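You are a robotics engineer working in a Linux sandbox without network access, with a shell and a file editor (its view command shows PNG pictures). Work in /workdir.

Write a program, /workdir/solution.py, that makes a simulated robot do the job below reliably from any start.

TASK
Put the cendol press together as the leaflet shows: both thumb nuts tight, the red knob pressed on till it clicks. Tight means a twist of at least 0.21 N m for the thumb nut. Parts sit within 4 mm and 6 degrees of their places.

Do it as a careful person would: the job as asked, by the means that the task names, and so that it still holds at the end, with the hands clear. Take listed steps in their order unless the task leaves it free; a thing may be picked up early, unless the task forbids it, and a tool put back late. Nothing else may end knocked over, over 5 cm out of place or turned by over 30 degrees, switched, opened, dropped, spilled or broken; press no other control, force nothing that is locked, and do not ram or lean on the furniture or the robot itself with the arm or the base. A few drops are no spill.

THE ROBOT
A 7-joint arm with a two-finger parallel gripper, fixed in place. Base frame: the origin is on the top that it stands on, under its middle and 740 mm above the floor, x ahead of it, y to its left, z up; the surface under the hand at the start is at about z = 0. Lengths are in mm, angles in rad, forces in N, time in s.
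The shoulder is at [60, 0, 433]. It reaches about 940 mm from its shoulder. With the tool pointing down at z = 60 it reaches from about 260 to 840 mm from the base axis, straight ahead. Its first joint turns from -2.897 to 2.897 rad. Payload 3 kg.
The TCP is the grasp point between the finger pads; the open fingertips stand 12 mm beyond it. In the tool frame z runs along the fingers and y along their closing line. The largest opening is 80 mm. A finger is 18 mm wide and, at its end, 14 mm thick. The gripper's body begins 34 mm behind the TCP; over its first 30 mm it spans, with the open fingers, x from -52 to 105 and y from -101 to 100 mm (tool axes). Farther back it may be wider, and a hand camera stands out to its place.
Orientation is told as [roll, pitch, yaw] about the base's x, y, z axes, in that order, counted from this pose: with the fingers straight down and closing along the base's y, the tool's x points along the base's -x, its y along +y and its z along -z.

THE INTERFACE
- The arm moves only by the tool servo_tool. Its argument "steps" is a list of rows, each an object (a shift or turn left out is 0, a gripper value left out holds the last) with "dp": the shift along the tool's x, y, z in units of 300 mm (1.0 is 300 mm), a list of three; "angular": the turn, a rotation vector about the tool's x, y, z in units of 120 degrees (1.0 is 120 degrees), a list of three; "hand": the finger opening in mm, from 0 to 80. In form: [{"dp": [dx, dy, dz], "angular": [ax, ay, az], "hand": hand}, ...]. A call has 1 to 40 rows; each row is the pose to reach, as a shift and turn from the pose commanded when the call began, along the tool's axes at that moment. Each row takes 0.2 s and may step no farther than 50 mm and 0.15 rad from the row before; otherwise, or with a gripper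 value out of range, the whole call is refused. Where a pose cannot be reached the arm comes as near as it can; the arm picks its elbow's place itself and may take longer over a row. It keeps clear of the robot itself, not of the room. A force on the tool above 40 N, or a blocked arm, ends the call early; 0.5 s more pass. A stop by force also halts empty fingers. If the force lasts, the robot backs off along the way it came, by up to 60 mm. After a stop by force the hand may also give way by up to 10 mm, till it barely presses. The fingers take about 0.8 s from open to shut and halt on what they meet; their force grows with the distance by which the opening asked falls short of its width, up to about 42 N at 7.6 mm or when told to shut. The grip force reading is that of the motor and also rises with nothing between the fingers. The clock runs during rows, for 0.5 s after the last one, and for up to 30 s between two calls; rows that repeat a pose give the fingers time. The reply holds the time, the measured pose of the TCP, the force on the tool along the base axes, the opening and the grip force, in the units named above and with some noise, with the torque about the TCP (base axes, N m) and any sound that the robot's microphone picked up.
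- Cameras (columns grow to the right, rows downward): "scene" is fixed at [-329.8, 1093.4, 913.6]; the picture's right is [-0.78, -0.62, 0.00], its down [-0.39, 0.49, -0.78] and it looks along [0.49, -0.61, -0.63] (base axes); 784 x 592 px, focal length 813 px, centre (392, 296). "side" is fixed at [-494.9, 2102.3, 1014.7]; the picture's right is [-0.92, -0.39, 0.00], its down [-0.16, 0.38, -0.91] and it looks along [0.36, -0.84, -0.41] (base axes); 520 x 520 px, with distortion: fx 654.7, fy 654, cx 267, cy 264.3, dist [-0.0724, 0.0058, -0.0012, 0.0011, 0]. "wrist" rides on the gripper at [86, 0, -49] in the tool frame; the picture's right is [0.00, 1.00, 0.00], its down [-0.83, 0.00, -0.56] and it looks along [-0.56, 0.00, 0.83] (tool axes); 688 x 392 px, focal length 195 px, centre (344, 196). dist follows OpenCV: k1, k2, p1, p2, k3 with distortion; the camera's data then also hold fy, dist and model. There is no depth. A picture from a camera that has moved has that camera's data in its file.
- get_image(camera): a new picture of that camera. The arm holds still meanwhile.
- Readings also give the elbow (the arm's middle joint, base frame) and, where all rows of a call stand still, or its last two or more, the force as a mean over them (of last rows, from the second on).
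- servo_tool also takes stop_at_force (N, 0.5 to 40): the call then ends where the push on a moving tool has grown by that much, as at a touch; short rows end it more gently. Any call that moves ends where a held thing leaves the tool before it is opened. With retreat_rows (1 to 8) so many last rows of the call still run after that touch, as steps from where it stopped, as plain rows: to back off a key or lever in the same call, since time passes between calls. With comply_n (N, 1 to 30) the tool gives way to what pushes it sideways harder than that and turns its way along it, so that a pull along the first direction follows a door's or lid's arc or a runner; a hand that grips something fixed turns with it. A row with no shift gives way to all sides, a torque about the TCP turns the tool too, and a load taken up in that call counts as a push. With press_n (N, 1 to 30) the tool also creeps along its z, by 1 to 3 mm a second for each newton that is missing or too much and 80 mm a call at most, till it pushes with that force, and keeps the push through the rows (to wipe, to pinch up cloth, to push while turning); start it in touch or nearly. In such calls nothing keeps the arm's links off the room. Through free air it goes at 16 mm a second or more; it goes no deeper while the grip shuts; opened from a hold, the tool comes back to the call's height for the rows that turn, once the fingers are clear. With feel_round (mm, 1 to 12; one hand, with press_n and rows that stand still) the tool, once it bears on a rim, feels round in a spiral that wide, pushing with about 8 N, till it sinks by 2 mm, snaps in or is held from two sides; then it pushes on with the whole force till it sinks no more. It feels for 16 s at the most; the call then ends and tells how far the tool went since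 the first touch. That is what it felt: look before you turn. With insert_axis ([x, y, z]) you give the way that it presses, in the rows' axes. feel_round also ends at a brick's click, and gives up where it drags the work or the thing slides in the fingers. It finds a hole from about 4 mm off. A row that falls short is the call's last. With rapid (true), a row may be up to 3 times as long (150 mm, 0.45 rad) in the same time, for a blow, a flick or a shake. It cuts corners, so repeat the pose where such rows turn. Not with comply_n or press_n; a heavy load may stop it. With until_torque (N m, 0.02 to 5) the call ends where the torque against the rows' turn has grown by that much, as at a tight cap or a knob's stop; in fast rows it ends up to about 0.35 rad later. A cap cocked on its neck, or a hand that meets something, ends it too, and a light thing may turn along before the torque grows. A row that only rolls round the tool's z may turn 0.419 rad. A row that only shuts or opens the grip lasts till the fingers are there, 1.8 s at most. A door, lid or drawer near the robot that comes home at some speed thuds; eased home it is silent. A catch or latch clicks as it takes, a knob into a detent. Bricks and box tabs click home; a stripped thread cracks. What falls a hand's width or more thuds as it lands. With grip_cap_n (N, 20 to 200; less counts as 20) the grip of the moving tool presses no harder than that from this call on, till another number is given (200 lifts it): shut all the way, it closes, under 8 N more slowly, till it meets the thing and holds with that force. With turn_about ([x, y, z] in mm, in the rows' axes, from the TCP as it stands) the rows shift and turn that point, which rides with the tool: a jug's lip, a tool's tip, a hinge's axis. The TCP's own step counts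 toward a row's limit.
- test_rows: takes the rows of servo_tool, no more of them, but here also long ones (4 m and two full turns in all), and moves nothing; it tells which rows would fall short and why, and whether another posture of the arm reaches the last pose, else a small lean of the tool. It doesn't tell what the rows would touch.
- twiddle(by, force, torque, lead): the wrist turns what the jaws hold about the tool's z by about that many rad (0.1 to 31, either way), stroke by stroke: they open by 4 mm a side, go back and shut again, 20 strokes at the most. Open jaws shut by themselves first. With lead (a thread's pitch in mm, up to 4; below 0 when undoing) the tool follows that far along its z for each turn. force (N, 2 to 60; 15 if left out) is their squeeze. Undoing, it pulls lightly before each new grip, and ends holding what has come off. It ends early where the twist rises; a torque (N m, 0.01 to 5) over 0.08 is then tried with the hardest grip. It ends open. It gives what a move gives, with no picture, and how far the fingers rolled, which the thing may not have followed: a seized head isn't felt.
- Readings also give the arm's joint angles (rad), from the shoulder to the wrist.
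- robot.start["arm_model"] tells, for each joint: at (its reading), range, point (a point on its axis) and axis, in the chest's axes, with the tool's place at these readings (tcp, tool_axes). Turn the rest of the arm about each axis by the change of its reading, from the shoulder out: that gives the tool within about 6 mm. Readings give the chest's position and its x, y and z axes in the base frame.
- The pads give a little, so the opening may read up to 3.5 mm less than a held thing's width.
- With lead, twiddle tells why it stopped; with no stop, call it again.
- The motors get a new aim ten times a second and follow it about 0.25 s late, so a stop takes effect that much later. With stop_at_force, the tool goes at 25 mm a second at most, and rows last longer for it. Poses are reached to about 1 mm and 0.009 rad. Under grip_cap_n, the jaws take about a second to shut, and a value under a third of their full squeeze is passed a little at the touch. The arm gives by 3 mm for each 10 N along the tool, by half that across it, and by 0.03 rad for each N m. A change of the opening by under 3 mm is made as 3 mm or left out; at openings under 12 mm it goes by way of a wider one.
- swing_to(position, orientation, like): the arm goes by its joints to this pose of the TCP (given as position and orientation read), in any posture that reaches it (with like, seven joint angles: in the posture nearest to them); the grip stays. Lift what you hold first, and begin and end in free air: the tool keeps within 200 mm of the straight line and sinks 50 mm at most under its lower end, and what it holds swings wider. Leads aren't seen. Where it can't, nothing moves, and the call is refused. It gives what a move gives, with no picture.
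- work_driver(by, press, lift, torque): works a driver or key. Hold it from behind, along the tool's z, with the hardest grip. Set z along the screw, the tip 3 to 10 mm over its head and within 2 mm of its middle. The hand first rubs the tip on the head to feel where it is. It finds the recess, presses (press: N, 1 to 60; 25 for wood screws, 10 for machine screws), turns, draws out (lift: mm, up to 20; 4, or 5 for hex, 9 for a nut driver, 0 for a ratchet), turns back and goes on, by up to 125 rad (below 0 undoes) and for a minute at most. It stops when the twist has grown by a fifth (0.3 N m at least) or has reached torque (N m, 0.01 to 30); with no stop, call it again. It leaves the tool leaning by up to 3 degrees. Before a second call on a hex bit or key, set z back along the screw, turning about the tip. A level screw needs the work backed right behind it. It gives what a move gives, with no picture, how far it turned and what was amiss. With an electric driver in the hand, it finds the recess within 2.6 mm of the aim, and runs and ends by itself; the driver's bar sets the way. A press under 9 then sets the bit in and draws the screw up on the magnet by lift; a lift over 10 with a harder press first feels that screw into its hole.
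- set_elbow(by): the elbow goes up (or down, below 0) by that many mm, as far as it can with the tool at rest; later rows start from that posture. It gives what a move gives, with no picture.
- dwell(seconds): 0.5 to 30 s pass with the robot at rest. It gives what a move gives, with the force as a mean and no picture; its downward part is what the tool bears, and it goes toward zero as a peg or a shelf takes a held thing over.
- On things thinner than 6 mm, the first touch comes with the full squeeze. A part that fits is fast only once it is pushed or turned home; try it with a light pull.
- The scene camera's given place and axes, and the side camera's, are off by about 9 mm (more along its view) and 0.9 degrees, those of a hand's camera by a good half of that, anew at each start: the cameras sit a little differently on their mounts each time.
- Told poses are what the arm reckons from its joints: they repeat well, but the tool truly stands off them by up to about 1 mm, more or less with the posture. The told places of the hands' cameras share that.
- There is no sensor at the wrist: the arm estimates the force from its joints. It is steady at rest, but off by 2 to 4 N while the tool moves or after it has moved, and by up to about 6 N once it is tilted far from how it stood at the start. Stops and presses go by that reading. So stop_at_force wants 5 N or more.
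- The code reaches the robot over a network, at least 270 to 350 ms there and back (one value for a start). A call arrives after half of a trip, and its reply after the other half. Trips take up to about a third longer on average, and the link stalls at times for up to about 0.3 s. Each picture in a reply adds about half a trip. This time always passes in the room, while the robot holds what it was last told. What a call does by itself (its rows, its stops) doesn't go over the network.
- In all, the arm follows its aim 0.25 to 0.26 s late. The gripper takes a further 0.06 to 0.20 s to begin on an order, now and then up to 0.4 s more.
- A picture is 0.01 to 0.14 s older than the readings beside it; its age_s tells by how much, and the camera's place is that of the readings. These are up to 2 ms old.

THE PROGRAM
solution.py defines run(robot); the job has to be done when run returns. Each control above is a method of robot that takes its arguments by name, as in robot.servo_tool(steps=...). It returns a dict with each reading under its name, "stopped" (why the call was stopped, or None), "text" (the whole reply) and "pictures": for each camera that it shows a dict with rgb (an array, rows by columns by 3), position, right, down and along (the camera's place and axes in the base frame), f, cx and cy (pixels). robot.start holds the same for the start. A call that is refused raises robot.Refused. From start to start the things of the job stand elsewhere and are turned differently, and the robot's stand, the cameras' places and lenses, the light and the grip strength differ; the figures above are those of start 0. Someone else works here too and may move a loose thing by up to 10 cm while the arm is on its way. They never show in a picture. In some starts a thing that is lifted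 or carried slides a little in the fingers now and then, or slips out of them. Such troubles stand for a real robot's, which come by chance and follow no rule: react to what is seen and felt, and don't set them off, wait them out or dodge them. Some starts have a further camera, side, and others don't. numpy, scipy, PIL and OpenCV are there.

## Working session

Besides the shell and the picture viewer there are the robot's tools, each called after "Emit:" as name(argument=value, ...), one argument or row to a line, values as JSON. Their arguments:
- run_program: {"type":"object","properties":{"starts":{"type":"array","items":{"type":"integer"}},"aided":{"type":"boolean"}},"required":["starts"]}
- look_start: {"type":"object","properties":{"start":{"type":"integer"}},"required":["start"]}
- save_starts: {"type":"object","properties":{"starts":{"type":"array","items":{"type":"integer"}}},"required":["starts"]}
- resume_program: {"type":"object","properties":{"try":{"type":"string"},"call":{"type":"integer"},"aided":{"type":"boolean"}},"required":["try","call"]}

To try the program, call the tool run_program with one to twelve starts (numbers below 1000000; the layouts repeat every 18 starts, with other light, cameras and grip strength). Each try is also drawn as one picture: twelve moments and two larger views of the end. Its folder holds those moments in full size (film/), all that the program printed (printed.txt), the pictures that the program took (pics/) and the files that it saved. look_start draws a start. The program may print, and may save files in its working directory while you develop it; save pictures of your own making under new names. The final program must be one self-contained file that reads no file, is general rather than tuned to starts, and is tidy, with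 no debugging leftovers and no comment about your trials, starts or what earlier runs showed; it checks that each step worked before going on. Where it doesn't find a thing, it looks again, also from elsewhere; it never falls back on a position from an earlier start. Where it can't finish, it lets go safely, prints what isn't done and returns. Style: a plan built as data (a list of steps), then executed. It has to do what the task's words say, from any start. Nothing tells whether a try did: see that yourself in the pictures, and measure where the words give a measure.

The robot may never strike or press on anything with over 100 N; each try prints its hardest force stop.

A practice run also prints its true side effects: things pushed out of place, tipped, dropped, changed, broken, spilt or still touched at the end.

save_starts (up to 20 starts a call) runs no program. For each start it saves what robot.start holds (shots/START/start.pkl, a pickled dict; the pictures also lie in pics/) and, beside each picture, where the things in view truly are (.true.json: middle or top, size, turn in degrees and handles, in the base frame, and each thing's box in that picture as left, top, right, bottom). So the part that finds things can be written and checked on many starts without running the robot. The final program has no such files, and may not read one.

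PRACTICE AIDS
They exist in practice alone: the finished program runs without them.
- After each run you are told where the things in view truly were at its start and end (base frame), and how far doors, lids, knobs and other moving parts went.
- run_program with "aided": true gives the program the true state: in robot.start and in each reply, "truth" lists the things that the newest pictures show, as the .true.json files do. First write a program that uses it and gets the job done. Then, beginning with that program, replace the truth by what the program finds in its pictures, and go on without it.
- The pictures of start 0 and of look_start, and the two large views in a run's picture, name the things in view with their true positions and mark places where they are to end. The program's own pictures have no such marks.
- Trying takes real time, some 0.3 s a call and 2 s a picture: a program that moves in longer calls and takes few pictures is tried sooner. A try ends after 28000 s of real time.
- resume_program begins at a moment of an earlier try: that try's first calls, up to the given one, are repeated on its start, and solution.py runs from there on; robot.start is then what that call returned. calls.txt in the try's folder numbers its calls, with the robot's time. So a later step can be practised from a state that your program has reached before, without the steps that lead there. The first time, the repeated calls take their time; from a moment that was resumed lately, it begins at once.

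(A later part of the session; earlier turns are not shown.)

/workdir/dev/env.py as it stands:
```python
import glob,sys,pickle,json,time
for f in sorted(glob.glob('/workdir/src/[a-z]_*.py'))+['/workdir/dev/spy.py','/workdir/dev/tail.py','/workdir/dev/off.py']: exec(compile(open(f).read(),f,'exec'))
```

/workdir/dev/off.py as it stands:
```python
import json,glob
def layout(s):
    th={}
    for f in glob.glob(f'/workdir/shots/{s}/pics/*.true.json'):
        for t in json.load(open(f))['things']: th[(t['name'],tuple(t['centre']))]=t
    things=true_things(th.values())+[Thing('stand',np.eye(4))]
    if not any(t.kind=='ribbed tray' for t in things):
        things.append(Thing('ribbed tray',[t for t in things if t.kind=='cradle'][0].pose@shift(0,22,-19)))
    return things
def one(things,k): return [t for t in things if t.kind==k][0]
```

```bash
cd /workdir && cat src/h_eyes.py src/i_scout.py
```

```text
# For things that are not round: the turn after which they look the same.
PERIODS = {"base": 180, "cradle": 180, "yoke": 180, "blue tray": 90, "ribbed tray": 360,
           "leaflet": 360}
LONG = ("cradle", "yoke")
SURE = 0.5      # the score from which a fit counts as the thing
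FAIR = 0.4      # the same where no better view is to be had
GONE = 0.25     # the score under which a thing is taken to have left its place
TOPPLES = {"bowl": (0, 20, 180), "cradle": (0, 15, -15), "yoke": (0, 45, 90, -45), "spacer": (0,),
           "barrel": (0, 20), "plunger": (0, 20)}
FLOORS = {"base": 18.0, "blue tray": 4.0, "ribbed tray": 4.0}


class Fit:
    """A thing's pose, drawn onto its edges in some views.

    `play` tells how far it may be expected to stray from the first guess, in the three shifts and
    the three turns of the axes `pivot`, which stand upright if none are given.
    """

    def __init__(self, kind, pose, views, blockers, play=None, pivot=None):
        self.kind, self.pose, self.guess = kind, pose, pose
        self.views, self.blockers = views, blockers
        pivot = inverse(pose) @ upright(pose, pose[2, 3]) if pivot is None else pivot
        self.from_pivot = np.array([motion(pivot @ nudge(six) @ inverse(pivot)) * 100
                                    for six in np.eye(6) / 100]).T
        standing = (20, 20, 0.5, 0.05, 0.05, 20 if kind in PERIODS else 0.01)
        self.play = np.array(standing if play is None else play)
        self.trace()

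    def trace(self):
        outlines = [Outline(self.kind, self.pose, view, self.blockers) for view in self.views]
        self.outlines = [outline for outline in outlines if len(outline.points) > 5]
        self.count = sum(len(outline.points) for outline in self.outlines)

    def snap(self, *reaches):
        """Take the best pose on a grid that reaches so far in the three shifts and three turns."""
        count = 13 if np.count_nonzero(reaches) < 4 else 9
        grid = np.stack(np.meshgrid(*(np.linspace(-reach, reach, count if reach else 1)
                                      for reach in reaches)), -1).reshape(-1, 6) @ self.from_pivot.T
        if self.outlines:
            votes = sum(outline.votes(self.pose, grid) for outline in self.outlines)
            self.guess = self.pose = self.pose @ nudge(grid[votes.argmax()])
            self.trace()
        return self

    def equations(self, reach):
        """Weighted rows: the effect of the thing's motion and of the camera's, and the miss."""
        rows, agreed = [], 0.0
        for outline in self.outlines:
            miss, distinct = outline.misses(self.pose, reach)
            weight = np.sqrt(distinct) / (1 + (2 * miss / reach) ** 2) / 0.7
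            rows.append(np.c_[outline.by_thing, outline.by_camera, miss] * weight[:, None])
            agreed += (distinct * np.exp(-miss ** 2)).sum()
        self.quality = agreed / max(self.count, 1)
        back = np.c_[np.eye(6, 12), motion(inverse(self.pose) @ self.guess)]
        rows.append(np.linalg.solve(self.from_pivot, back) / self.play[:, None])
        return np.vstack(rows)

    def refine(self, reaches=(3, 2.5, 2, 1.5, 1.5)):
        for reach in reaches:
            rows = self.equations(reach)
            self.pose = self.pose @ nudge(np.linalg.lstsq(rows[:, :6], rows[:, 12], rcond=None)[0])
        return self

    def or_snapped(self, margin, *reaches):
        """The refined fit, or one refined after a snap if that is better by the margin."""
        other = copy(self).snap(*reaches).refine()
        return other if other.quality > self.refine().quality + margin else self

    def strayed(self, pose):
        """By how many pixels the edges lie off those of another pose."""
        step = motion(inverse(pose) @ self.pose)
        return np.sqrt(sum(((outline.by_thing @ step) ** 2).sum() for outline in self.outlines)
                       / max(self.count, 1))

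    def score(self):
        """From 0 to 1, how well edges and colour bear the pose out."""
        lying = self.kind in LYING_PATCHES and lean(self.pose) > 45
        colour = (LYING_PATCHES if lying else PATCHES)[self.kind][0]
        points, right, count = apply(self.pose, PATCHES[self.kind][1]), 0.5, 1.0
        for outline in self.outlines:
            view = outline.view
            tint, shown = view.tint(colour, points)
            shown = (shown > 0) & ~hidden(points, view.camera()[:3, 3], self.blockers + view.load, -0.5)
            right, count = right + tint[shown].sum(), count + shown.sum()
        return self.quality * np.sqrt(right / count) * self.count / (self.count + 8)


def laid_out(points, places, view, radius):
    """Points of a thing at many places; those in front of it and beyond a radius sink to its foot."""
    placed = places[:, None] + points
    facing = (view.camera()[:2, 3] - places[:, :2]) @ points[:, :2].T > 0
    placed[..., 2] -= points[:, 2] * (facing & (length(points[:, :2]) > radius))
    return placed


def toppled(kind, place, lying):
    """Poses in which a part may have come to rest at a place."""
    for tilt in range(76, 105, 7) if lying else TOPPLES.get(kind, (0, 20, 50, 90, 135, 180)):
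        for yaw in [0] if lying or kind in LONG or tilt % 180 == 0 else range(0, 360, 30):
            yield place @ laid(kind, turn(z=yaw) @ turn(x=tilt))


def is_loose_part(thing):
    return thing.kind in HANDLING and thing.seat is None


class Eyes:
    """Finds things in the pictures of the hand camera."""

    def __init__(self, arm):
        self.arm = arm
        self.told_mount = inverse(arm.pose) @ told_pose(arm.robot.start["pictures"]["wrist"])
        self.mount = self.told_mount

    def look(self):
        return View(self.arm.robot.get_image(camera="wrist")["pictures"]["wrist"], self)

    def calibrate(self, base, views):
        """Find how the camera sits on the hand: the base has to stand still from view to view."""
        corners = np.array(list(product((-100, 100), (-60, 60), (18,))))
        sights = []
        for view in views:
            fit = Fit("base", base.pose, [view], self.arm.others(base), (20, 20, 8, 0.4, 0.4, 20))
            fit.snap(24, 24, 0, 0, 0, 7).snap(12, 12, 28, 0, 0, 2).snap(3, 3, 6, 0, 0, 1).refine()
            if fit.count > 100 and fit.quality > 0.4:
                sights.append((view.tool, apply(inverse(view.camera()) @ fit.pose, corners)))
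        if len(sights) < 4:
            raise Trouble("the camera could not be calibrated")

        def misfit(x):
            return np.concatenate([x[:6] / (5, 5, 5, 0.4, 0.4, 0.4)] + [
                (apply(hand @ self.told_mount @ nudge(x[:6]), seen)
                 - apply(base.pose @ nudge((*x[6:8], 0, 0, 0, x[8])), corners)).ravel()
                for hand, seen in sights])
        x = least_squares(misfit, np.zeros(9), loss="soft_l1", diff_step=1e-4).x
        self.mount = self.told_mount @ nudge(x[:6])
        base.pose = base.pose @ nudge((*x[6:8], 0, 0, 0, x[8]))
        self.adjust([base], views)

    def adjust(self, things, views):
        """Refine the things' poses and the camera's place together."""
        fits = [Fit(thing.kind, thing.pose, views, self.arm.others(thing),
                    (20, 20, 0.01, 0.005, 0.005, 20 if thing.kind in PERIODS else 0.01))
                for thing in things]
        for reach in (3, 2, 1.5, 1.5):
            blocks = [fit.equations(reach) for fit in fits]
            shared = np.vstack(blocks)
            step = np.linalg.lstsq(np.c_[block_diag(*(rows[:, :6] for rows in blocks)),
                                         shared[:, 6:12]], shared[:, 12], rcond=None)[0]
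            self.mount = self.mount @ nudge(step[-6:])
            for thing, fit, own in zip(things, fits, step.reshape(-1, 6)):
                thing.pose = fit.pose = fit.pose @ nudge(own)
        for view in views:
            view.mask()

    def balance(self, view):
        """Take the table, the greenest of the plain surfaces in an overview, as grey."""
        colours = cv2.blur(view.rgb, (9, 9))[:230].reshape(-1, 3)
        plain = colours[(np.ptp(colours, axis=1) < 0.2 * colours.max(1)) & (colours.min(1) > 70)]
        green = plain[:, 1] / plain[:, 0]
        self.grey = 1.05 * np.median(plain[green > np.median(green)], 0)

    def resting(self, kind, pose):
        """The pose at the height at which a thing would rest there."""
        supports = [thing for thing in self.arm.things if thing.kind in FLOORS]
        if kind in LONG:
            keel = apply(at_height(pose, 0.5), np.linspace((-85, 0, 0), (85, 0, 0), 60))
            levels = [z for z in (0, 4, 14) if clearance(keel + z * UP, supports) > 0] + [19]
        else:
            levels = [FLOORS[thing.kind] for thing in supports if kind not in PERIODS and all(
                abs(inverse(thing.pose) @ pose)[:2, 3] < bounds(thing.kind)[1][:2])] + [0]
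        return upright(pose, levels[0])

    def proposals(self, kind, views, middle, radius, lying=False):
        """Poses at which the pictures have a patch of the thing's colour, the best first."""
        colour, inner, outer = (LYING_PATCHES if lying else PATCHES)[kind]
        size, period = bounds(kind)[1][:2].min(), 360 if lying else PERIODS.get(kind, 1)
        girth = size + 3 if period == 1 else np.inf
        step = np.clip(size / 3.5, 4, 14) + 3 * (kind == "yoke")
        grid = np.mgrid[-radius:radius:step, -radius:radius:step, 0:1].reshape(3, -1).T
        grid = grid[length(grid) < radius] + (*middle[:2], 14 if kind in LONG else 2)
        yaws = range(0, period, 5 if size > 100 or kind == "plunger" else 10)
        scores = np.zeros((len(yaws), len(grid)))
        for row, yaw in zip(scores, yaws):
            alive = np.arange(len(grid))
            for points, weight in ((inner, 1.0), (outer, -0.8)):
                points = apply(turn(z=yaw), points)
                right, shown = np.sum([view.tint(colour, laid_out(points, grid[alive], view, girth))
                                       for view in views], (0, 3))
                row[alive] += weight * right / (shown + 0.3 * len(points))
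                alive = alive[row[alive] > 0.2]
        best, scores = scores.argmax(0), scores.max(0)
        while scores.max() > 0.12:
            i = scores.argmax()
            yield shift(*grid[i]) @ turn(z=yaws[best[i]])
            scores[length(grid - grid[i]) < max(size, 16)] = 0

    def find(self, kind, views, middle, radius, but=None):
        """The best fit of a kind of thing within a radius, clear of the things already known."""
        riders = [thing for thing in self.arm.things if thing.seat is not None and kind == "base"]
        others, fits = [thing for thing in self.arm.others(but, *riders) if thing.kind not in UNREAL], []
        for pose in islice(self.proposals(kind, views, middle, radius), 25):
            pose = self.resting(kind, pose)
            patch = apply(pose, PATCHES[kind][1])
            if any(thing.distance(patch).min() < (3 if thing.kind == kind else -3)
                   for thing in others if "tray" not in thing.kind):
                continue
            fit = Fit(kind, pose, views, others + [Thing(part.kind, pose @ part.seat) for part in riders])
            if fit.count > 12:
                reach = 15 if kind in PERIODS else 8
                fits.append(fit.snap(reach, reach, 0, 0, 0, 6 * (kind in PERIODS)).refine())
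                if len(fits) == 8 or fits[-1].score() > SURE + 0.1:
                    break
        self.fits = fits  # DEV
        return max(fits, key=Fit.score, default=None)

    def fallen_poses(self, part, views, middle, radius):
        """Poses, any way up, at which the pictures have a patch of a part's colour."""
        kind = part.kind
        taken = [thing for thing in self.arm.others(part) if thing.kind == kind or not is_loose_part(thing)]
        for lying in {False, kind in LYING_PATCHES}:
            places = (self.resting(kind, pose) for pose in self.proposals(kind, views, middle, radius, lying))
            for place in islice((pose for pose in places if clearance(apply(pose, [12 * UP]), taken) > 0),
                                10 if lying or kind in LONG else 3):
                yield from toppled(kind, place, lying)

    def likeliest(self, part, poses, views):
        """Of the fits that begin at the poses, the one that shows best and neither sinks nor floats."""
        kind, others = part.kind, [thing for thing in self.arm.others(part) if thing.kind not in UNREAL]
        firm = [thing for thing in others if not is_loose_part(thing)]

        def fit_at(pose):
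            flat = abs(pose[2, 2]) > 0.9999 and kind not in LONG
            play = (10, 10, 0.3, 0.05, 0.05) if flat else (10, 10, 12, 20, 20)
            return Fit(kind, pose, views, others, (*play, 10 if kind in LONG else 0.01), core(kind))

        def merit(fit):
            points = apply(fit.pose, skin(kind))
            sunk, afloat = min(clearance(points, firm), 0), max(clearance(points, others), 0)
            single = all(thing.distance(points).mean() > 5 for thing in others if thing.kind == kind)
            return single * fit.score() * np.exp(-(sunk / 6) ** 2) * (0.7 + 0.3 * np.exp(-(afloat / 4) ** 2))
        fits = [fit.snap(*fit.play[:3], 0, 0, 0).refine((4, 3, 2)) for fit in map(fit_at, poses)]
        for count in (10, 4):
            fits = [fit_at(fit.pose) for fit in sorted(fits, key=merit)[-count:]]
            fits = [fit.or_snapped(0, *((3, 3, 6, 8, 8, 0) * (fit.play > 1))) for fit in fits]
        self.fits = sorted(((merit(fit), fit) for fit in fits), key=lambda pair: -pair[0])  # DEV
        NOTE("likeliest", kind, [(round(m, 2), round(lean(f.pose)), (f.pose @ core(kind))[:3, 3].round().tolist()) for m, f in self.fits[:1]])  # DEV
        return max((fit for fit in fits if merit(fit) > GONE), key=merit, default=None)


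# -------------------------------------------------------------------- keeping track of the things
# A gaze is the camera's distance, and the hand's turn and tilt in degrees.

CALIBRATION_GAZES = [(310, -80, 5), (320, -40, 40), (290, 0, 15), (320, 40, 40), (310, 80, 5)]
SEARCH_GAZES = [(300, -45, 10), (300, 0, 32), (300, 45, 10)]
CLOSE_GAZES = [(200, -65, -10), (190, 0, 48), (200, 65, -10)]
SLIDE = (0.5, 0.3, 3, 2, 0.5, 1)    # how a thing may move in the fingers: x along their line, z up
TRAYS = {"blue tray": ("bowl", "sieve", "knob", "lid", "plunger", "barrel"),
         "ribbed tray": ("yoke", "cradle", "spacer", "spacer", "nut", "nut")}


class Scout(Eyes):
    """Leads the camera about, and keeps the arm's model of the table true."""

    def __init__(self, arm):
        super().__init__(arm)
        self.base = None
        self.clarity = 0.8      # how well the held thing's edges showed when it was taken
        self.unmoved = set()    # things that were missed in a picture, yet found in their places

    def tour(self, point, gazes):
        return [self.look() for gaze in gazes if self.arm.gaze(np.r_[point[:2], max(point[2], 15)], *gaze)]

    def overview(self, direction, yaw=0.0):
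        return self.tour(SHOULDER * (1, 1, 0) + apply(turn(z=direction), (330, 0, 0)), [(410, yaw, 10)])

    def sight(self, kind, views, middle):
        """Add one of the large things, looking farther and farther round until it shows."""
        for aside in (0, -40, 40, -80, 80, -120, 120):
            direction = bearing(middle) + aside
            views += self.overview(direction) if aside else []
            spot = SHOULDER + apply(turn(z=aside), middle - SHOULDER)
            fit = self.find(kind, views[-3:], spot, 420)
            if fit and fit.score() > GONE + 0.1:
                self.arm.things.append(Thing(kind, fit.pose))
                return self.arm.things[-1]
        raise Trouble(f"the {kind} is nowhere to be seen")

    def survey(self):
        """Find everything on the table, and calibrate the camera on the way."""
        arm, scene = self.arm, self.arm.robot.start["pictures"]["scene"]
        arm.move(at_height(arm.aim, max(arm.aim[2, 3], 335)))
        arm.things[1:] = [Thing("unseen", np.eye(4))]
        watched = scene["position"] - scene["along"] * scene["position"][2] / scene["along"][2]
        views = self.overview(bearing(watched)) or [self.look()]
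        self.balance(views[0])
        self.base = self.sight("base", views, apply(views[0].camera(), 150 * UP))
        middle = self.base.pose[:3, 3]
        for aside in (-20, 20):
            views += self.overview(bearing(middle) + aside, -aside)
        leaflet, *trays = (self.sight(kind, views, middle) for kind in ("leaflet", *TRAYS))
        beside = (inverse(leaflet.pose) @ trays[1].pose)[0, 3]
        arm.things[1:2] = [Thing("fence", leaflet.pose @ wall) for wall in (
            shift(y=97), turn(z=-90 * np.sign(beside)) @ shift(y=abs(beside) + 290))]
        views += self.tour(middle, CALIBRATION_GAZES)
        for _ in range(2):
            self.calibrate(self.base, views)
        for thing in (leaflet, *trays):
            self.seek(thing, views, 130, GONE + 0.1)
        for tray in trays:
            near = self.tour(tray.pose[:3, 3], SEARCH_GAZES)
            for kind in TRAYS[tray.kind]:
                arm.things.append(self.seek(Thing(kind, tray.pose), near))
            views += near
        self.adjust([thing for thing in arm.things if thing.kind in PATCHES], views)

    def haunts(self, last):
        """Where to look for something: at its last place, then on the trays and the base."""
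        return [last] + sorted((thing.pose[:3, 3] for thing in self.arm.things if thing.kind in FLOORS),
                               key=lambda spot: length(spot - last))

    def seek(self, thing, views=None, radius=280, sure=SURE):
        """Find a standing thing round its last place: in the views, else by looking there and elsewhere."""
        spots = self.haunts(thing.pose[:3, 3])
        for spot, seen in [(spots[0], views)] * bool(views) + [(spot, None) for spot in spots]:
            seen = seen or self.tour(spot, SEARCH_GAZES)
            fit = self.find(thing.kind, seen, spot, radius, thing) if seen else None
            NOTE("seek", thing.kind, fit and fit.score(), fit and fit.pose[:3, 3])  # DEV
            if fit and fit.score() > sure:
                self.put(thing, self.resting(thing.kind, fit.pose))
                return thing
        raise Trouble(f"the {thing.kind} is nowhere to be seen")

    def recover(self, part):
        """Find a part that has left its place, and the way that it lies."""
        for spot in self.haunts(part.middle * (1, 1, 0)):
            views, poses = [], []
            for gazes, radius in ((SEARCH_GAZES, 280), (CLOSE_GAZES, 25)):
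                views += self.tour(spot, gazes) or self.tour(spot, SEARCH_GAZES)
                poses += self.fallen_poses(part, views, spot, radius) if views else []
                fit = self.likeliest(part, poses, views)
                if not fit:
                    break
                spot = Thing(part.kind, fit.pose).middle
                poses = [fit.pose, self.resting(part.kind, fit.pose @ core(part.kind))]
            if fit and fit.score() > FAIR:
                part.pose = self.levelled(part.kind, top_toward(part.kind, fit.pose, UP))
                return part
        raise Trouble(f"the {part.kind} is nowhere to be seen")

    def levelled(self, kind, pose):
        """The pose, set level and onto its support if it is that near to it."""
        level = upright(pose @ core(kind), Thing(kind, pose).middle[2]) @ inverse(core(kind))
        for near in (self.resting(kind, level), level):
            if abs(near - level)[2, 3] < 3.5 and abs(apply(pose - level, skin(kind))[:, 2]).max() < 3.5:
                return near
        return pose

    def put(self, thing, pose):
        """Note a thing's new pose; what is built on the base goes with it."""
        period = PERIODS.get(thing.kind, 360)
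        thing.pose = pose @ turn(z=period * round((heading(thing.pose) - heading(pose)) / period))
        for part in self.arm.things:
            if part.seat is not None:
                part.pose = self.base.pose @ part.seat

    def track(self, thing, views):
        """Follow a thing in new views; false if they show that it has left its place."""
        fit = Fit(thing.kind, thing.pose, views, self.arm.others(thing))
        if fit.count < 20:
            return True
        score = fit.snap(4, 4, 0, 0, 0, 2 * (thing.kind in PERIODS)).refine().score()
        NOTE("track", thing.kind, fit.count, round(score, 2), motion(inverse(thing.pose) @ fit.pose))  # DEV
        if score > SURE and apart(fit.pose, thing.pose) > 2:
            self.put(thing, slid(thing.pose, fit.pose))
        return score > GONE or fit.quality > SURE

    def review(self, views, near):
        """Check the loose things near one of them, and seek the missing; true if none was."""
        gone = [thing for thing in self.arm.others()
                if thing.kind in PATCHES and thing.seat is None and thing not in self.unmoved
                and apart(thing.pose, near.pose) < 230 and not self.track(thing, views)]
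        for thing in gone:
            before, search = thing.pose, self.recover if is_loose_part(thing) else self.seek
            if apart(search(thing).pose, before) < 5:
                self.unmoved.add(thing)
        return not gone

    def pinpoint(self, thing, views, *but):
        """A thing's pose in close views. Its height is left free, so that errors of the camera's
        place shift it just as they shift the part in the hand."""
        slack = {"post": 0.6, "base": 0.6}.get(thing.kind, 2.0)
        spin = slack * (thing.kind in PERIODS)
        fit = Fit(thing.kind, thing.pose, views, self.arm.others(thing, *but),
                  (slack, slack, 0.5, 0.02, 0.02, spin / 2 + 0.01))
        fit = fit.or_snapped(0.05, 2, 2, 0, 0, 0, 2 * spin)
        NOTE("pinpoint", thing.kind, fit.count, round(fit.quality, 2), motion(inverse(thing.pose) @ fit.pose), "err", ERR(thing.kind, fit.pose))  # DEV
        return fit.pose if fit.quality > 0.4 else thing.pose

    def gauge(self, view, settling=None):
        """Find how the held thing sits in the fingers, as it has just settled or after a slide;
        false if it no longer shows there."""
        arm, before = self.arm, self.arm.pose @ self.arm.hold
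        kind, views = arm.held.kind, [view.riding()]
        spin = 3 * (kind in LONG)
        if settling:
            fit = Fit(kind, before, views, [], settling)
            fit = fit.or_snapped(0.05, 3 * settling[0], 3 * settling[1], 0, 0, 0, spin)
            self.clarity = max(fit.quality, SURE + 0.1)
        else:
            pinch = upright(arm.pose @ turn(z=90), arm.pose[2, 3])

            def sunk(down):
                pose = shift(z=-down) @ before
                return Fit(kind, pose, views, [], SLIDE, inverse(pose) @ pinch)
            fit = sunk(0).or_snapped(0.08, 0, 0, 6, 0, 0, 0)
            if fit.quality < 0.9 * self.clarity:
                wide = max((sunk(down).snap(0, 0, 2, 12, 0, spin).refine() for down in range(-8, 25, 4)),
                           key=lambda other: other.quality * min(other.count / max(fit.count, 1), 1))
                fit = wide if wide.quality > fit.quality + 0.1 else fit
        NOTE("gauge", kind, fit.count, round(fit.quality, 2), round(fit.strayed(before), 1), motion(inverse(arm.pose) @ fit.pose @ inverse(arm.hold)), "err", ERR(kind, fit.pose))  # DEV
        if fit.quality > GONE and (settling or fit.strayed(before) > 0.5):
            arm.hold = inverse(arm.pose) @ fit.pose
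        return fit.quality > 0.45 * self.clarity
```

Emit:
save_starts(
  starts=[1000,1001,1002,1003,1004,1005,1006,1007,1008,1009,1010,1011,1012,1013,1014,1015,1016,1017,1018,1019],
)

```text
shots/1000: start.pkl, pics/000_scene.true.json, pics/000_wrist.true.json, pics/000_side.true.json
shots/1001: start.pkl, pics/000_scene.true.json, pics/000_wrist.true.json, pics/000_side.true.json
shots/1002: start.pkl, pics/000_scene.true.json, pics/000_wrist.true.json, pics/000_side.true.json
shots/1003: start.pkl, pics/000_scene.true.json, pics/000_wrist.true.json, pics/000_side.true.json
shots/1004: start.pkl, pics/000_scene.true.json, pics/000_wrist.true.json, pics/000_side.true.json
shots/1005: start.pkl, pics/000_scene.true.json, pics/000_wrist.true.json, pics/000_side.true.json
shots/1006: start.pkl, pics/000_scene.true.json, pics/000_wrist.true.json, pics/000_side.true.json
shots/1007: start.pkl, pics/000_scene.true.json, pics/000_wrist.true.json, pics/000_side.true.json
shots/1008: start.pkl, pics/000_scene.true.json, pics/000_wrist.true.json, pics/000_side.true.json
shots/1009: start.pkl, pics/000_scene.true.json, pics/000_wrist.true.json, pics/000_side.true.json
shots/1010: start.pkl, pics/000_scene.true.json, pics/000_wrist.true.json, pics/000_side.true.json
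shots/1011: start.pkl, pics/000_scene.true.json, pics/000_wrist.true.json, pics/000_side.true.json
shots/1012: start.pkl, pics/000_scene.true.json, pics/000_wrist.true.json, pics/000_side.true.json
shots/1013: start.pkl, pics/000_scene.true.json, pics/000_wrist.true.json, pics/000_side.true.json
shots/1014: start.pkl, pics/000_scene.true.json, pics/000_wrist.true.json, pics/000_side.true.json
shots/1015: start.pkl, pics/000_scene.true.json, pics/000_wrist.true.json, pics/000_side.true.json
shots/1016: start.pkl, pics/000_scene.true.json, pics/000_wrist.true.json, pics/000_side.true.json
shots/1017: start.pkl, pics/000_scene.true.json, pics/000_wrist.true.json, pics/000_side.true.json
shots/1018: start.pkl, pics/000_scene.true.json, pics/000_wrist.true.json, pics/000_side.true.json
shots/1019: start.pkl, pics/000_scene.true.json, pics/000_wrist.true.json, pics/000_side.true.json
```

Emit:
save_starts(
  starts=[1020,1021,1022,1023,1024,1025,1026,1027,1028,1029,1030,1031,1032,1033,1034,1035,1036,1037,1038,1039],
)

```text
shots/1020: start.pkl, pics/000_scene.true.json, pics/000_wrist.true.json, pics/000_side.true.json
shots/1021: start.pkl, pics/000_scene.true.json, pics/000_wrist.true.json, pics/000_side.true.json
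shots/1022: start.pkl, pics/000_scene.true.json, pics/000_wrist.true.json, pics/000_side.true.json
shots/1023: start.pkl, pics/000_scene.true.json, pics/000_wrist.true.json, pics/000_side.true.json
shots/1024: start.pkl, pics/000_scene.true.json, pics/000_wrist.true.json, pics/000_side.true.json
shots/1025: start.pkl, pics/000_scene.true.json, pics/000_wrist.true.json, pics/000_side.true.json
shots/1026: start.pkl, pics/000_scene.true.json, pics/000_wrist.true.json, pics/000_side.true.json
shots/1027: start.pkl, pics/000_scene.true.json, pics/000_wrist.true.json, pics/000_side.true.json
shots/1028: start.pkl, pics/000_scene.true.json, pics/000_wrist.true.json, pics/000_side.true.json
shots/1029: start.pkl, pics/000_scene.true.json, pics/000_wrist.true.json, pics/000_side.true.json
shots/1030: start.pkl, pics/000_scene.true.json, pics/000_wrist.true.json, pics/000_side.true.json
shots/1031: start.pkl, pics/000_scene.true.json, pics/000_wrist.true.json, pics/000_side.true.json
shots/1032: start.pkl, pics/000_scene.true.json, pics/000_wrist.true.json, pics/000_side.true.json
shots/1033: start.pkl, pics/000_scene.true.json, pics/000_wrist.true.json, pics/000_side.true.json
shots/1034: start.pkl, pics/000_scene.true.json, pics/000_wrist.true.json, pics/000_side.true.json
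shots/1035: start.pkl, pics/000_scene.true.json, pics/000_wrist.true.json, pics/000_side.true.json
shots/1036: start.pkl, pics/000_scene.true.json, pics/000_wrist.true.json, pics/000_side.true.json
shots/1037: start.pkl, pics/000_scene.true.json, pics/000_wrist.true.json, pics/000_side.true.json
shots/1038: start.pkl, pics/000_scene.true.json, pics/000_wrist.true.json, pics/000_side.true.json
shots/1039: start.pkl, pics/000_scene.true.json, pics/000_wrist.true.json, pics/000_side.true.json
```

Emit:
save_starts(
  starts=[1040,1041,1042,1043,1044,1045,1046,1047,1048,1049,1050,1051,1052,1053,1054,1055,1056,1057,1058,105],
)

```text
shots/1040: start.pkl, pics/000_scene.true.json, pics/000_wrist.true.json, pics/000_side.true.json
shots/1041: start.pkl, pics/000_scene.true.json, pics/000_wrist.true.json, pics/000_side.true.json
shots/1042: start.pkl, pics/000_scene.true.json, pics/000_wrist.true.json, pics/000_side.true.json
shots/1043: start.pkl, pics/000_scene.true.json, pics/000_wrist.true.json, pics/000_side.true.json
shots/1044: start.pkl, pics/000_scene.true.json, pics/000_wrist.true.json, pics/000_side.true.json
shots/1045: start.pkl, pics/000_scene.true.json, pics/000_wrist.true.json, pics/000_side.true.json
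shots/1046: start.pkl, pics/000_scene.true.json, pics/000_wrist.true.json, pics/000_side.true.json
shots/1047: start.pkl, pics/000_scene.true.json, pics/000_wrist.true.json, pics/000_side.true.json
shots/1048: start.pkl, pics/000_scene.true.json, pics/000_wrist.true.json, pics/000_side.true.json
shots/1049: start.pkl, pics/000_scene.true.json, pics/000_wrist.true.json, pics/000_side.true.json
shots/1050: start.pkl, pics/000_scene.true.json, pics/000_wrist.true.json, pics/000_side.true.json
shots/1051: start.pkl, pics/000_scene.true.json, pics/000_wrist.true.json, pics/000_side.true.json
shots/1052: start.pkl, pics/000_scene.true.json, pics/000_wrist.true.json, pics/000_side.true.json
shots/1053: start.pkl, pics/000_scene.true.json, pics/000_wrist.true.json, pics/000_side.true.json
shots/1054: start.pkl, pics/000_scene.true.json, pics/000_wrist.true.json, pics/000_side.true.json
shots/1055: start.pkl, pics/000_scene.true.json, pics/000_wrist.true.json, pics/000_side.true.json
shots/1056: start.pkl, pics/000_scene.true.json, pics/000_wrist.true.json, pics/000_side.true.json
shots/1057: start.pkl, pics/000_scene.true.json, pics/000_wrist.true.json, pics/000_side.true.json
shots/1058: start.pkl, pics/000_scene.true.json, pics/000_wrist.true.json, pics/000_side.true.json
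shots/105: start.pkl, pics/000_scene.true.json, pics/000_wrist.true.json, pics/000_side.true.json
```

```bash
cd /workdir && cat dev/vis.py && cat dev/mk.sh dev/final.sh dev/exp.sh && ls dev && ls runs/067_start105/pics && cat runs/067_start105/calls.txt | cut -c1-200 | head -50
```

```text
exec(open('/workdir/dev/env.py').read())
from PIL import Image,ImageDraw
class FakeArm:
    held=None; hold=None; width=80
    others=Pilot.others
def loadpic(f):
    p=pickle.load(open(f,'rb'))
    if p['rgb'].ndim<3: p['rgb']=cv2.imdecode(p['rgb'],1)
    return p
def rundir(s): return sorted(glob.glob(f'/workdir/runs/02[123]_start{s}'))[-1]
def reading_pose(r):
    class R: start=r
    return Arm(R).pose
def alltruth(pics):
    th={}
    for p in pics:
        for t in p['truth']: th[(t['name'],round(t['centre'][0]/25+.3),round(t['centre'][1]/25+.3)) if t['name'] in('spacer','thumb nut') else t['name']]=t
    out=[]
    for t in true_things(th.values()):
        if not any(o.kind==t.kind and apart(o.pose,t.pose)<5 for o in out): out.append(t)
    return out
def overlay(view,items,scale=3,crop=None,miss=True):
    """items: (Outline,pose)"""
    im=Image.fromarray(np.clip(view.rgb*1.25,0,255).astype('u1')).resize((688*scale,392*scale),Image.BICUBIC); d=ImageDraw.Draw(im); P=[]
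    for o,pose in items:
        if not len(o.points): continue
        px,n=o.project(pose); P.append(px)
        for p in (px+.5)*scale: d.rectangle([p[0]-1,p[1]-1,p[0]+1,p[1]+1],fill=(255,0,255))
    if crop and P:
        P=np.vstack(P); c=(P.min(0)+P.max(0))/2; im=im.crop(tuple(int(v*scale) for v in (c[0]-crop[0]/2,c[1]-crop[1]/2,c[0]+crop[0]/2,c[1]+crop[1]/2)))
    return im
def sheet(ims,cols,out='/workdir/v/a.png'):
    w=max(i.width for i in ims);h=max(i.height for i in ims)
    W=Image.new('RGB',(w*cols,h*((len(ims)+cols-1)//cols)))
    for i,im in enumerate(ims): W.paste(im,((i%cols)*w,(i//cols)*h))
    W.save(out)
def setup(s,d=None):
    fs=sorted(glob.glob((d or rundir(s))+'/*.pkl')); fs=[f for f in fs if 'scene' not in f]
    pics=[loadpic(f) for f in fs]
    class R: start=pickle.load(open(f'/workdir/shots/{s}/start.pkl','rb'))
    arm=Pilot(R); eyes=Eyes(arm); views=[]
    for p,f in zip(pics,fs):
        arm.width=p['reading']['width']; v=View(p,eyes); v.tag=f.split('/')[-1][:-4]; v.pic=p; views.append(v)
    return arm,eyes,views,alltruth(pics)
def six(p): return np.r_[p[:3,3],np.degrees(rotation_vector(p))]

def revive(f):
    """Fitter in the state at a saved picture; gives fitter, view"""
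    f=sorted(glob.glob(f))[-1]; p=loadpic(f)
    class R: start=dict(p['reading'],pictures={'wrist':p})
    F=Fitter(R); a=F.arm; s=F.scout; s.told_mount=p['told']; s.mount=p['mount']; s.grey=p['grey']
    a.things=[Thing(*t) for t in p['things']]; a.hold=p['hold']; a.held=None if p['held'] is None else a.things[p['held']]
    if len(a.things)>2: s.base=one(a.things,'base')
    v=View(p,s); v.pic=p; v.tag=f.split('/')[-1][:-4]
    return F,v
#!/bin/bash
cd /workdir; cat src/[a-z]_*.py dev/spy.py dev/tail.py > solution.py; python3 -m py_compile solution.py && wc -l solution.py
#!/bin/bash
cd /workdir; cat src/[a-z]_*.py | grep -v '# DEV$' > solution.py; python3 -m py_compile solution.py && wc -l solution.py; grep -n 'NOTE\|ERR(\|DEV' solution.py
#!/bin/bash
# exp.sh : stdin is the experiment's run()
cd /workdir; cat src/[a-z]_*.py dev/spy.py - > solution.py; python3 -m py_compile solution.py && wc -l solution.py
ba.py
base.py
c.sh
cal.pkl
dims.py
dropexp.py
droptest.py
edgeres.py
env.py
exp.sh
exp1.py
fake.py
fall.py
fall.sh
final.sh
findtest.py
fitted.pkl
gaugetest.py
k_with_shove.txt
kin0.py
l.sh
lg.sh
mk.sh
mkslip.sh
mont.py
n.sh
null_.py
nutflip.py
nutstat.py
off.py
ortho.py
overturn.py
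pics.py
plantest.py
qstat.py
rearr.py
res.py
safe_055.py
safe_061.py
safe_067.py
selfgap.py
show.py
slides.py
slip.py
spy.py
sub.py
sumf.py
swings.py
tail.py
tr.sh
two.sh
vis.py
000_scene.json
000_scene.png
000_side.json
000_side.png
000_wrist.json
000_wrist.png
003_wrist.json
003_wrist.png
006_wrist.json
006_wrist.png
008_wrist.json
008_wrist.png
012_wrist.json
012_wrist.png
016_wrist.json
016_wrist.png
019_wrist.json
019_wrist.png
021_wrist.json
021_wrist.png
024_wrist.json
024_wrist.png
026_wrist.json
026_wrist.png
030_wrist.json
030_wrist.png
034_wrist.json
034_wrist.png
041_wrist.json
041_wrist.png
048_wrist.json
048_wrist.png
1 1.3 s servo_tool
2 3.7 s swing_to
3 4.1 s get_image
4 6.9 s swing_to
5 7.3 s get_image
6 11.2 s swing_to
7 11.6 s get_image
8 15.2 s swing_to
9 18.1 s swing_to
10 18.5 s get_image
11 22.4 s swing_to
12 25.8 s swing_to
13 26.2 s get_image
14 30.2 s swing_to
15 30.7 s get_image
16 33.0 s swing_to
17 33.4 s get_image
18 36.9 s swing_to
19 37.3 s get_image
20 41.5 s swing_to
21 41.9 s get_image
22 45.5 s swing_to
23 48.3 s swing_to
24 48.7 s get_image
25 53.0 s swing_to
26 56.2 s swing_to
27 56.6 s get_image
28 59.8 s swing_to
29 62.2 s swing_to
30 64.6 s swing_to
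31 67.0 s swing_to
32 67.3 s get_image
33 71.0 s swing_to
34 73.7 s swing_to
35 76.4 s swing_to
36 79.0 s swing_to
37 79.4 s get_image
38 81.5 s servo_tool
39 83.6 s servo_tool
```

```bash
cd /workdir && cat > dev/light.py <<'EOF'
import glob,cv2,numpy as np,re
rows={}
for f in glob.glob('/workdir/shots/*/pics/000_wrist.png')+glob.glob('/workdir/runs/*/pics/000_wrist.png'):
    s=int(re.search(r'(?:shots/|_start)(\d+)',f).group(1))
    im=cv2.imread(f)[:,:,::-1].astype(float)
    top=im[:230].reshape(-1,3)
    plain=top[(np.ptp(top,axis=1)<0.25*top.max(1))&(top.min(1)>50)]
    noise=np.median(abs(im-cv2.blur(im,(3,3)))[:230])
    rows[s]=(np.median(plain,0),(top.max(1)>250).mean(),noise,f)
for s,(m,c,n,f) in sorted(rows.items(),key=lambda r:r[1][0].mean()):
    print(s,s%18,m.astype(int),round(c,2),round(n,1),end=' | ')
EOF
python3 dev/light.py
```

```text
52 16 [109 110 102] 0.0 0.7 | 1044 0 [118 115 103] 0.0 0.7 | 30 12 [114 117 106] 0.0 1.3 | 108 0 [116 116 108] 0.0 0.6 | 27 9 [118 122 115] 0.0 1.0 | 1018 10 [117 122 116] 0.0 0.9 | 68 14 [119 123 116] 0.0 0.7 | 1011 3 [127 122 113] 0.0 0.9 | 8 8 [123 123 118] 0.0 1.1 | 1006 16 [126 128 120] 0.0 0.8 | 33 15 [130 129 116] 0.0 0.7 | 1058 14 [126 129 120] 0.0 0.9 | 1034 8 [137 127 113] 0.0 0.8 | 31 13 [130 128 119] 0.0 0.6 | 2 2 [127 129 124] 0.0 1.3 | 1027 1 [126 135 125] 0.0 1.2 | 1039 13 [132 131 124] 0.0 1.1 | 18 0 [132 133 122] 0.0 1.3 | 1002 12 [137 132 119] 0.0 0.7 | 76 4 [132 135 121] 0.0 1.0 | 1035 9 [131 134 124] 0.0 1.2 | 1054 10 [129 136 125] 0.0 1.3 | 1020 12 [130 133 128] 0.0 1.1 | 1021 13 [138 133 120] 0.0 1.4 | 57 3 [132 135 124] 0.0 0.8 | 1052 8 [131 136 125] 0.0 0.8 | 32 14 [126 135 131] 0.0 1.4 | 82 10 [131 135 130] 0.0 0.8 | 1042 16 [133 133 131] 0.0 1.3 | 1023 15 [130 137 132] 0.0 0.6 | 1010 2 [141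 136 125] 0.0 0.7 | 26 8 [136 136 131] 0.0 1.3 | 1007 17 [138 137 128] 0.0 0.9 | 1057 13 [137 139 128] 0.0 0.7 | 1028 2 [134 139 131] 0.0 1.0 | 75 3 [138 136 130] 0.0 0.8 | 88 16 [137 139 128] 0.0 0.9 | 63 9 [134 140 130] 0.0 0.8 | 21 3 [137 140 130] 0.0 0.8 | 4 4 [136 139 133] 0.0 0.9 | 1008 0 [139 141 129] 0.0 1.2 | 1017 9 [138 142 129] 0.0 0.6 | 9 9 [141 141 130] 0.0 0.6 | 1043 17 [142 142 133] 0.0 0.6 | 1004 14 [141 144 134] 0.0 1.0 | 1053 9 [144 143 133] 0.0 1.2 | 1024 16 [142 146 133] 0.0 1.1 | 60 6 [140 145 136] 0.0 1.0 | 1047 3 [145 146 136] 0.0 1.0 | 1041 15 [144 147 137] 0.0 0.4 | 11 11 [152 147 134] 0.0 1.3 | 1037 11 [145 148 140] 0.0 0.4 | 64 10 [143 148 142] 0.0 0.8 | 70 16 [143 148 142] 0.0 0.6 | 29 11 [148 148 138] 0.0 0.7 | 34 16 [160 146 128] 0.02 1.0 | 101 11 [151 148 135] 0.0 0.8 | 107 17 [147 148 140] 0.0 0.9 | 1051 7 [143 148 147] 0.0 1.2 | 103 13 [145 149 144] 0.0 0.8 | 102 12 [139 152 147] 0.0 0.8 | 1049 5 [145 151 144] 0.0 1.1 | 10 10 [147 150 145] 0.0 1.2 | 20 2 [149 150 144] 0.0 0.8 | 23 5 [146 153 145] 0.0 0.6 | 1032 6 [150 151 143] 0.0 0.7 | 1001 11 [145 154 145] 0.0 0.7 | 16 16 [154 149 141] 0.0 0.9 | 1033 7 [147 153 146] 0.0 1.2 | 80 8 [144 154 148] 0.0 1.1 | 74 2 [148 147 151] 0.0 1.1 | 106 16 [148 153 146] 0.0 0.9 | 35 17 [155 153 140] 0.0 0.4 | 1016 8 [148 152 149] 0.0 0.4 | 24 6 [152 153 144] 0.0 1.4 | 84 12 [149 152 148] 0.0 0.6 | 1000 10 [151 152 148] 0.0 0.4 | 1012 4 [147 154 151] 0.0 1.2 | 6 6 [154 153 145] 0.0 0.6 | 5 5 [158 152 143] 0.02 0.6 | 67 13 [154 155 145] 0.0 0.4 | 0 0 [156 157 142] 0.0 1.7 | 1014 6 [167 153 136] 0.0 1.3 | 77 5 [160 154 142] 0.0 0.4 | 1025 17 [159 156 142] 0.01 1.2 | 66 12 [146 155 157] 0.0 1.0 | 1038 12 [156 156 147] 0.0 0.8 | 87 15 [149 156 154] 0.0 1.3 | 81 9 [162 155 144] 0.01 1.0 | 12 12 [152 157 153]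 0.0 0.6 | 22 4 [158 159 146] 0.0 1.0 | 73 1 [155 155 153] 0.0 1.2 | 54 0 [159 158 149] 0.0 0.4 | 1022 14 [149 160 158] 0.0 1.3 | 89 17 [158 159 151] 0.0 0.8 | 1029 3 [165 158 146] 0.0 0.9 | 19 1 [162 159 148] 0.0 0.4 | 104 14 [159 159 151] 0.0 1.1 | 58 4 [155 163 153] 0.0 1.6 | 55 1 [156 159 157] 0.0 1.3 | 69 15 [159 161 154] 0.0 1.2 | 1046 2 [163 163 149] 0.0 0.6 | 59 5 [156 162 158] 0.0 1.0 | 1013 5 [159 162 156] 0.0 1.0 | 1009 1 [169 166 145] 0.1 0.9 | 1040 14 [163 165 154] 0.0 0.6 | 1015 7 [159 163 161] 0.0 1.1 | 71 17 [163 166 154] 0.0 1.3 | 100 10 [165 165 154] 0.0 0.4 | 1045 1 [160 165 160] 0.0 0.7 | 1026 0 [163 168 157] 0.0 0.9 | 1 1 [168 165 155] 0.0 1.3 | 25 7 [170 168 151] 0.0 1.2 | 72 0 [163 166 161] 0.0 1.0 | 28 10 [166 167 159] 0.0 1.4 | 13 13 [159 166 168] 0.0 0.6 | 1031 5 [163 167 163] 0.0 0.7 | 79 7 [161 166 168] 0.01 1.1 | 85 13 [168 169 162] 0.0 1.0 | 62 8 [181 165 154] 0.0 1.3 | 7 7 [169 170 162] 0.0 1.2 | 53 17 [168 171 162] 0.0 1.6 | 51 15 [168 171 163] 0.0 0.8 | 1056 12 [167 172 164] 0.0 0.8 | 86 14 [172 171 160] 0.0 0.8 | 14 14 [166 171 169] 0.0 1.3 | 1055 11 [174 176 160] 0.0 0.4 | 1005 15 [178 172 164] 0.0 0.7 | 1036 10 [169 177 171] 0.0 0.6 | 1019 11 [179 179 163] 0.0 1.4 | 1030 4 [180 181 172] 0.0 0.9 | 3 3 [176 181 179] 0.0 0.6 | 17 17 [183 182 172] 0.0 1.6 | 83 11 [189 185 167] 0.0 0.9 | 65 11 [176 185 183] 0.0 0.8 | 56 2 [180 186 179] 0.0 0.7 | 1050 6 [185 190 175] 0.03 1.0 | 61 7 [177 188 193] 0.0 0.7 | 78 6 [191 186 182] 0.0 1.6 | 15 15 [188 193 187] 0.01 1.2 | 1003 13 [203 206 194] 0.07 1.6 | 1048 4 [218 219 202] 0.19 0.9 | 105 15 [255 254 235] 0.61 0.6 | 
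```

```bash
cd /workdir && python3 -c "
from PIL import Image
fs=['runs/067_start105/pics/003_wrist.png','runs/067_start105/pics/012_wrist.png','runs/067_start105/pics/019_wrist.png','runs/067_start105/pics/024_wrist.png','shots/1048/pics/000_wrist.png','shots/15/pics/000_wrist.png']
W=Image.new('RGB',(688*2,392*3))
for i,f in enumerate(fs): W.paste(Image.open(f),(i%2*688,i//2*392))
W.save('v/a.png')"; cat dev/env.py dev/spy.py dev/findtest.py; ls runs | tail -70 | tr '\n' ' '
```

```text
import glob,sys,pickle,json,time
for f in sorted(glob.glob('/workdir/src/[a-z]_*.py'))+['/workdir/dev/spy.py','/workdir/dev/tail.py','/workdir/dev/off.py']: exec(compile(open(f).read(),f,'exec'))

# ---- development wrapper
import pickle as _pk, time as _time
np.set_printoptions(precision=2,suppress=True,linewidth=200)
NAMES={'press base':'base','enamel bowl':'bowl','cradle plate':'cradle','yoke bar':'yoke','sieve cup':'sieve','barrel lid':'lid','thumb nut':'nut','palm knob':'knob','cendol press leaflet':'leaflet','draining tray':'blue tray'}
class Spy:
    STD=('t','position','orientation','ft_force','moment','width','grasp_force','joint angles','elbow','chest position','chest axes','stopped','text','pictures','truth','arm_model',"joints allow a turn about the tool's z of",'stops so far','taken')
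    def __init__(s,r):
        s.r=r; s.start=r.start; s.Refused=r.Refused; s.n=0; s.np=0; s.last=r.start; s.truth=r.start.get('truth'); s.log=open('log.txt','w',buffering=1); s.tag=''; s.extra={}
        import builtins
        def pr(*a,**k): builtins.print(*a,**k); builtins.print('>>',*a,file=s.log)
        globals()['print']=pr; globals()['SPY']=s
    def note(s,*a):
        import builtins; builtins.print('##',*a,file=s.log)
    def __getattr__(s,name):
        def call(**k):
            try: rep=getattr(s.r,name)(**k)
            except s.r.Refused as e:
                s.log.write(f'REFUSED {name} {e} {np.round(k.get("like",0),2)} {np.round(k.get("position",0))}\n'); raise
            s.n+=1
            kk={a:b for a,b in k.items() if a not in('steps','position','orientation','like')}
            if name=='get_image':
                s.truth=rep.get('truth')
                pc=rep['pictures'][k['camera']]
                _pk.dump(dict(pc,rgb=cv2.imencode('.png',pc['rgb'])[1],reading={a:b for a,b in s.last.items() if a!='pictures'},truth=s.truth,**s.extra),open(f'{s.n:03d}_{s.tag}.pkl','wb'))
                s.log.write(f'{s.n} picture {s.tag}\n')
            elif 'position' in rep:
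                s.last=rep
                ex={a:b for a,b in rep.items() if a not in s.STD and not a.startswith('stopped')}
                s.log.write(f"{s.n} t{rep['t']} {name[:5]}{len(k.get('steps',[])) or ''} {kk or ''} p{rep['position']} o{rep['orientation']} F{rep['ft_force']} M{rep['moment']} w{rep['width']}/{rep['grasp_force']} q{np.round(rep['joint angles'],2).tolist()} {(rep['stopped'] or '')[:60].replace('the force on the tool changed by as much as','force')} {ex or ''}\n".replace(', ',','))
            else: s.log.write(f"{s.n} {name} {rep['text']}\n")
            return rep
        return call
def true_things(truth):
    return [Thing(NAMES.get(t['name'],t['name']),shift(t['centre'][0],t['centre'][1],t['foot_top_z'][0])@turn(z=t['yaw'])) for t in truth or [] if NAMES.get(t['name'],t['name']) in SOLIDS]

def NOTE(*a):
    if 'SPY' in globals(): SPY.note(*a)
def ERR(kind,pose):
    T=true_things(SPY.truth) if 'SPY' in globals() else []
    if kind=='post': T=[Thing('post',t.pose@shift(x)) for t in T if t.kind=='base' for x in(-POST,POST)]
    T=[t for t in T if t.kind==kind]
    if not T: return None
    t=min(T,key=lambda t:apart(t.pose,pose))
    return np.r_[(pose-t.pose)[:3,3],[wrap(heading(pose)-heading(t.pose),PERIODS[kind])] if kind in PERIODS else []].round(1)
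exec(open('/workdir/dev/vis.py').read())
cal=pickle.load(open('/workdir/dev/cal.pkl','rb'))
for s in map(int,sys.argv[1:]):
    arm,eyes,views,th=setup(s); eyes.balance(views[0]); out=[]; t0=time.time()
    def go(kind,V,mid,r):
        f=eyes.find(kind,V,mid,r)
        if f is None: out.append(kind+' NONE'); return
        err=lambda f:min(apart(t.pose,f.pose)+(abs(wrap(heading(t.pose)-heading(f.pose),PERIODS[kind])) if kind in PERIODS else 0) for t in th if t.kind==kind)
        false=max([g.score() for g in eyes.fits if err(g)>25 ]+[0])
        out.append(f"{kind[:3]} {err(f):.0f} {f.score():.2f}/{false:.2f}".replace('0.','.')); t=Thing(kind,f.pose); arm.things.append(t); return t
    c=views[0].camera(); b=go('base',views[:1],c[:3,3]+c[:3,2]*150,400)
    for k in ('blue tray','ribbed tray','leaflet'): go(k,views[:3],b.pose[:3,3],420)
    t1=time.time()
    eyes.calibrate(b,views[:8]); eyes.calibrate(b,views[:8])
    for v in views: v.mask()
    t2=time.time()
    for k in ('bowl','sieve','knob','lid','plunger','barrel'): go(k,views[8:11],one(arm.things,'blue tray').pose[:3,3],280)
    for k in ('yoke','cradle','spacer','spacer','nut','nut'): go(k,views[11:],one(arm.things,'ribbed tray').pose[:3,3],280)
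    print(s,'|'.join(out),f'{t1-t0:.0f} {t2-t1:.0f} {time.time()-t2:.0f}s',f"cal{abs(six(inverse(cal[s])@eyes.mount))[:3].max():.1f}",flush=True)
050_start14 050_start4 050_start8 051_start8 052_start10 053_start15 053_start16 053_start17 054_start1 054_start17 054_start2 055_start51 055_start52 055_start53 056_start2 057_start2 057_start6 058_start12 058_start3 059_start54 059_start55 059_start56 059_start57 059_start58 059_start59 059_start60 059_start61 060_start62 060_start63 060_start64 060_start65 060_start66 060_start67 060_start68 060_start69 060_start70 060_start71 061_start72 061_start73 061_start74 061_start75 061_start76 061_start77 061_start78 061_start79 061_start80 061_start81 062_start77 063_start77 064_start75 064_start77 065_start75 065_start77 066_start82 066_start83 066_start84 066_start85 066_start86 066_start87 066_start88 066_start89 067_start100 067_start101 067_start102 067_start103 067_start104 067_start105 067_start106 067_start107 067_start108 
```

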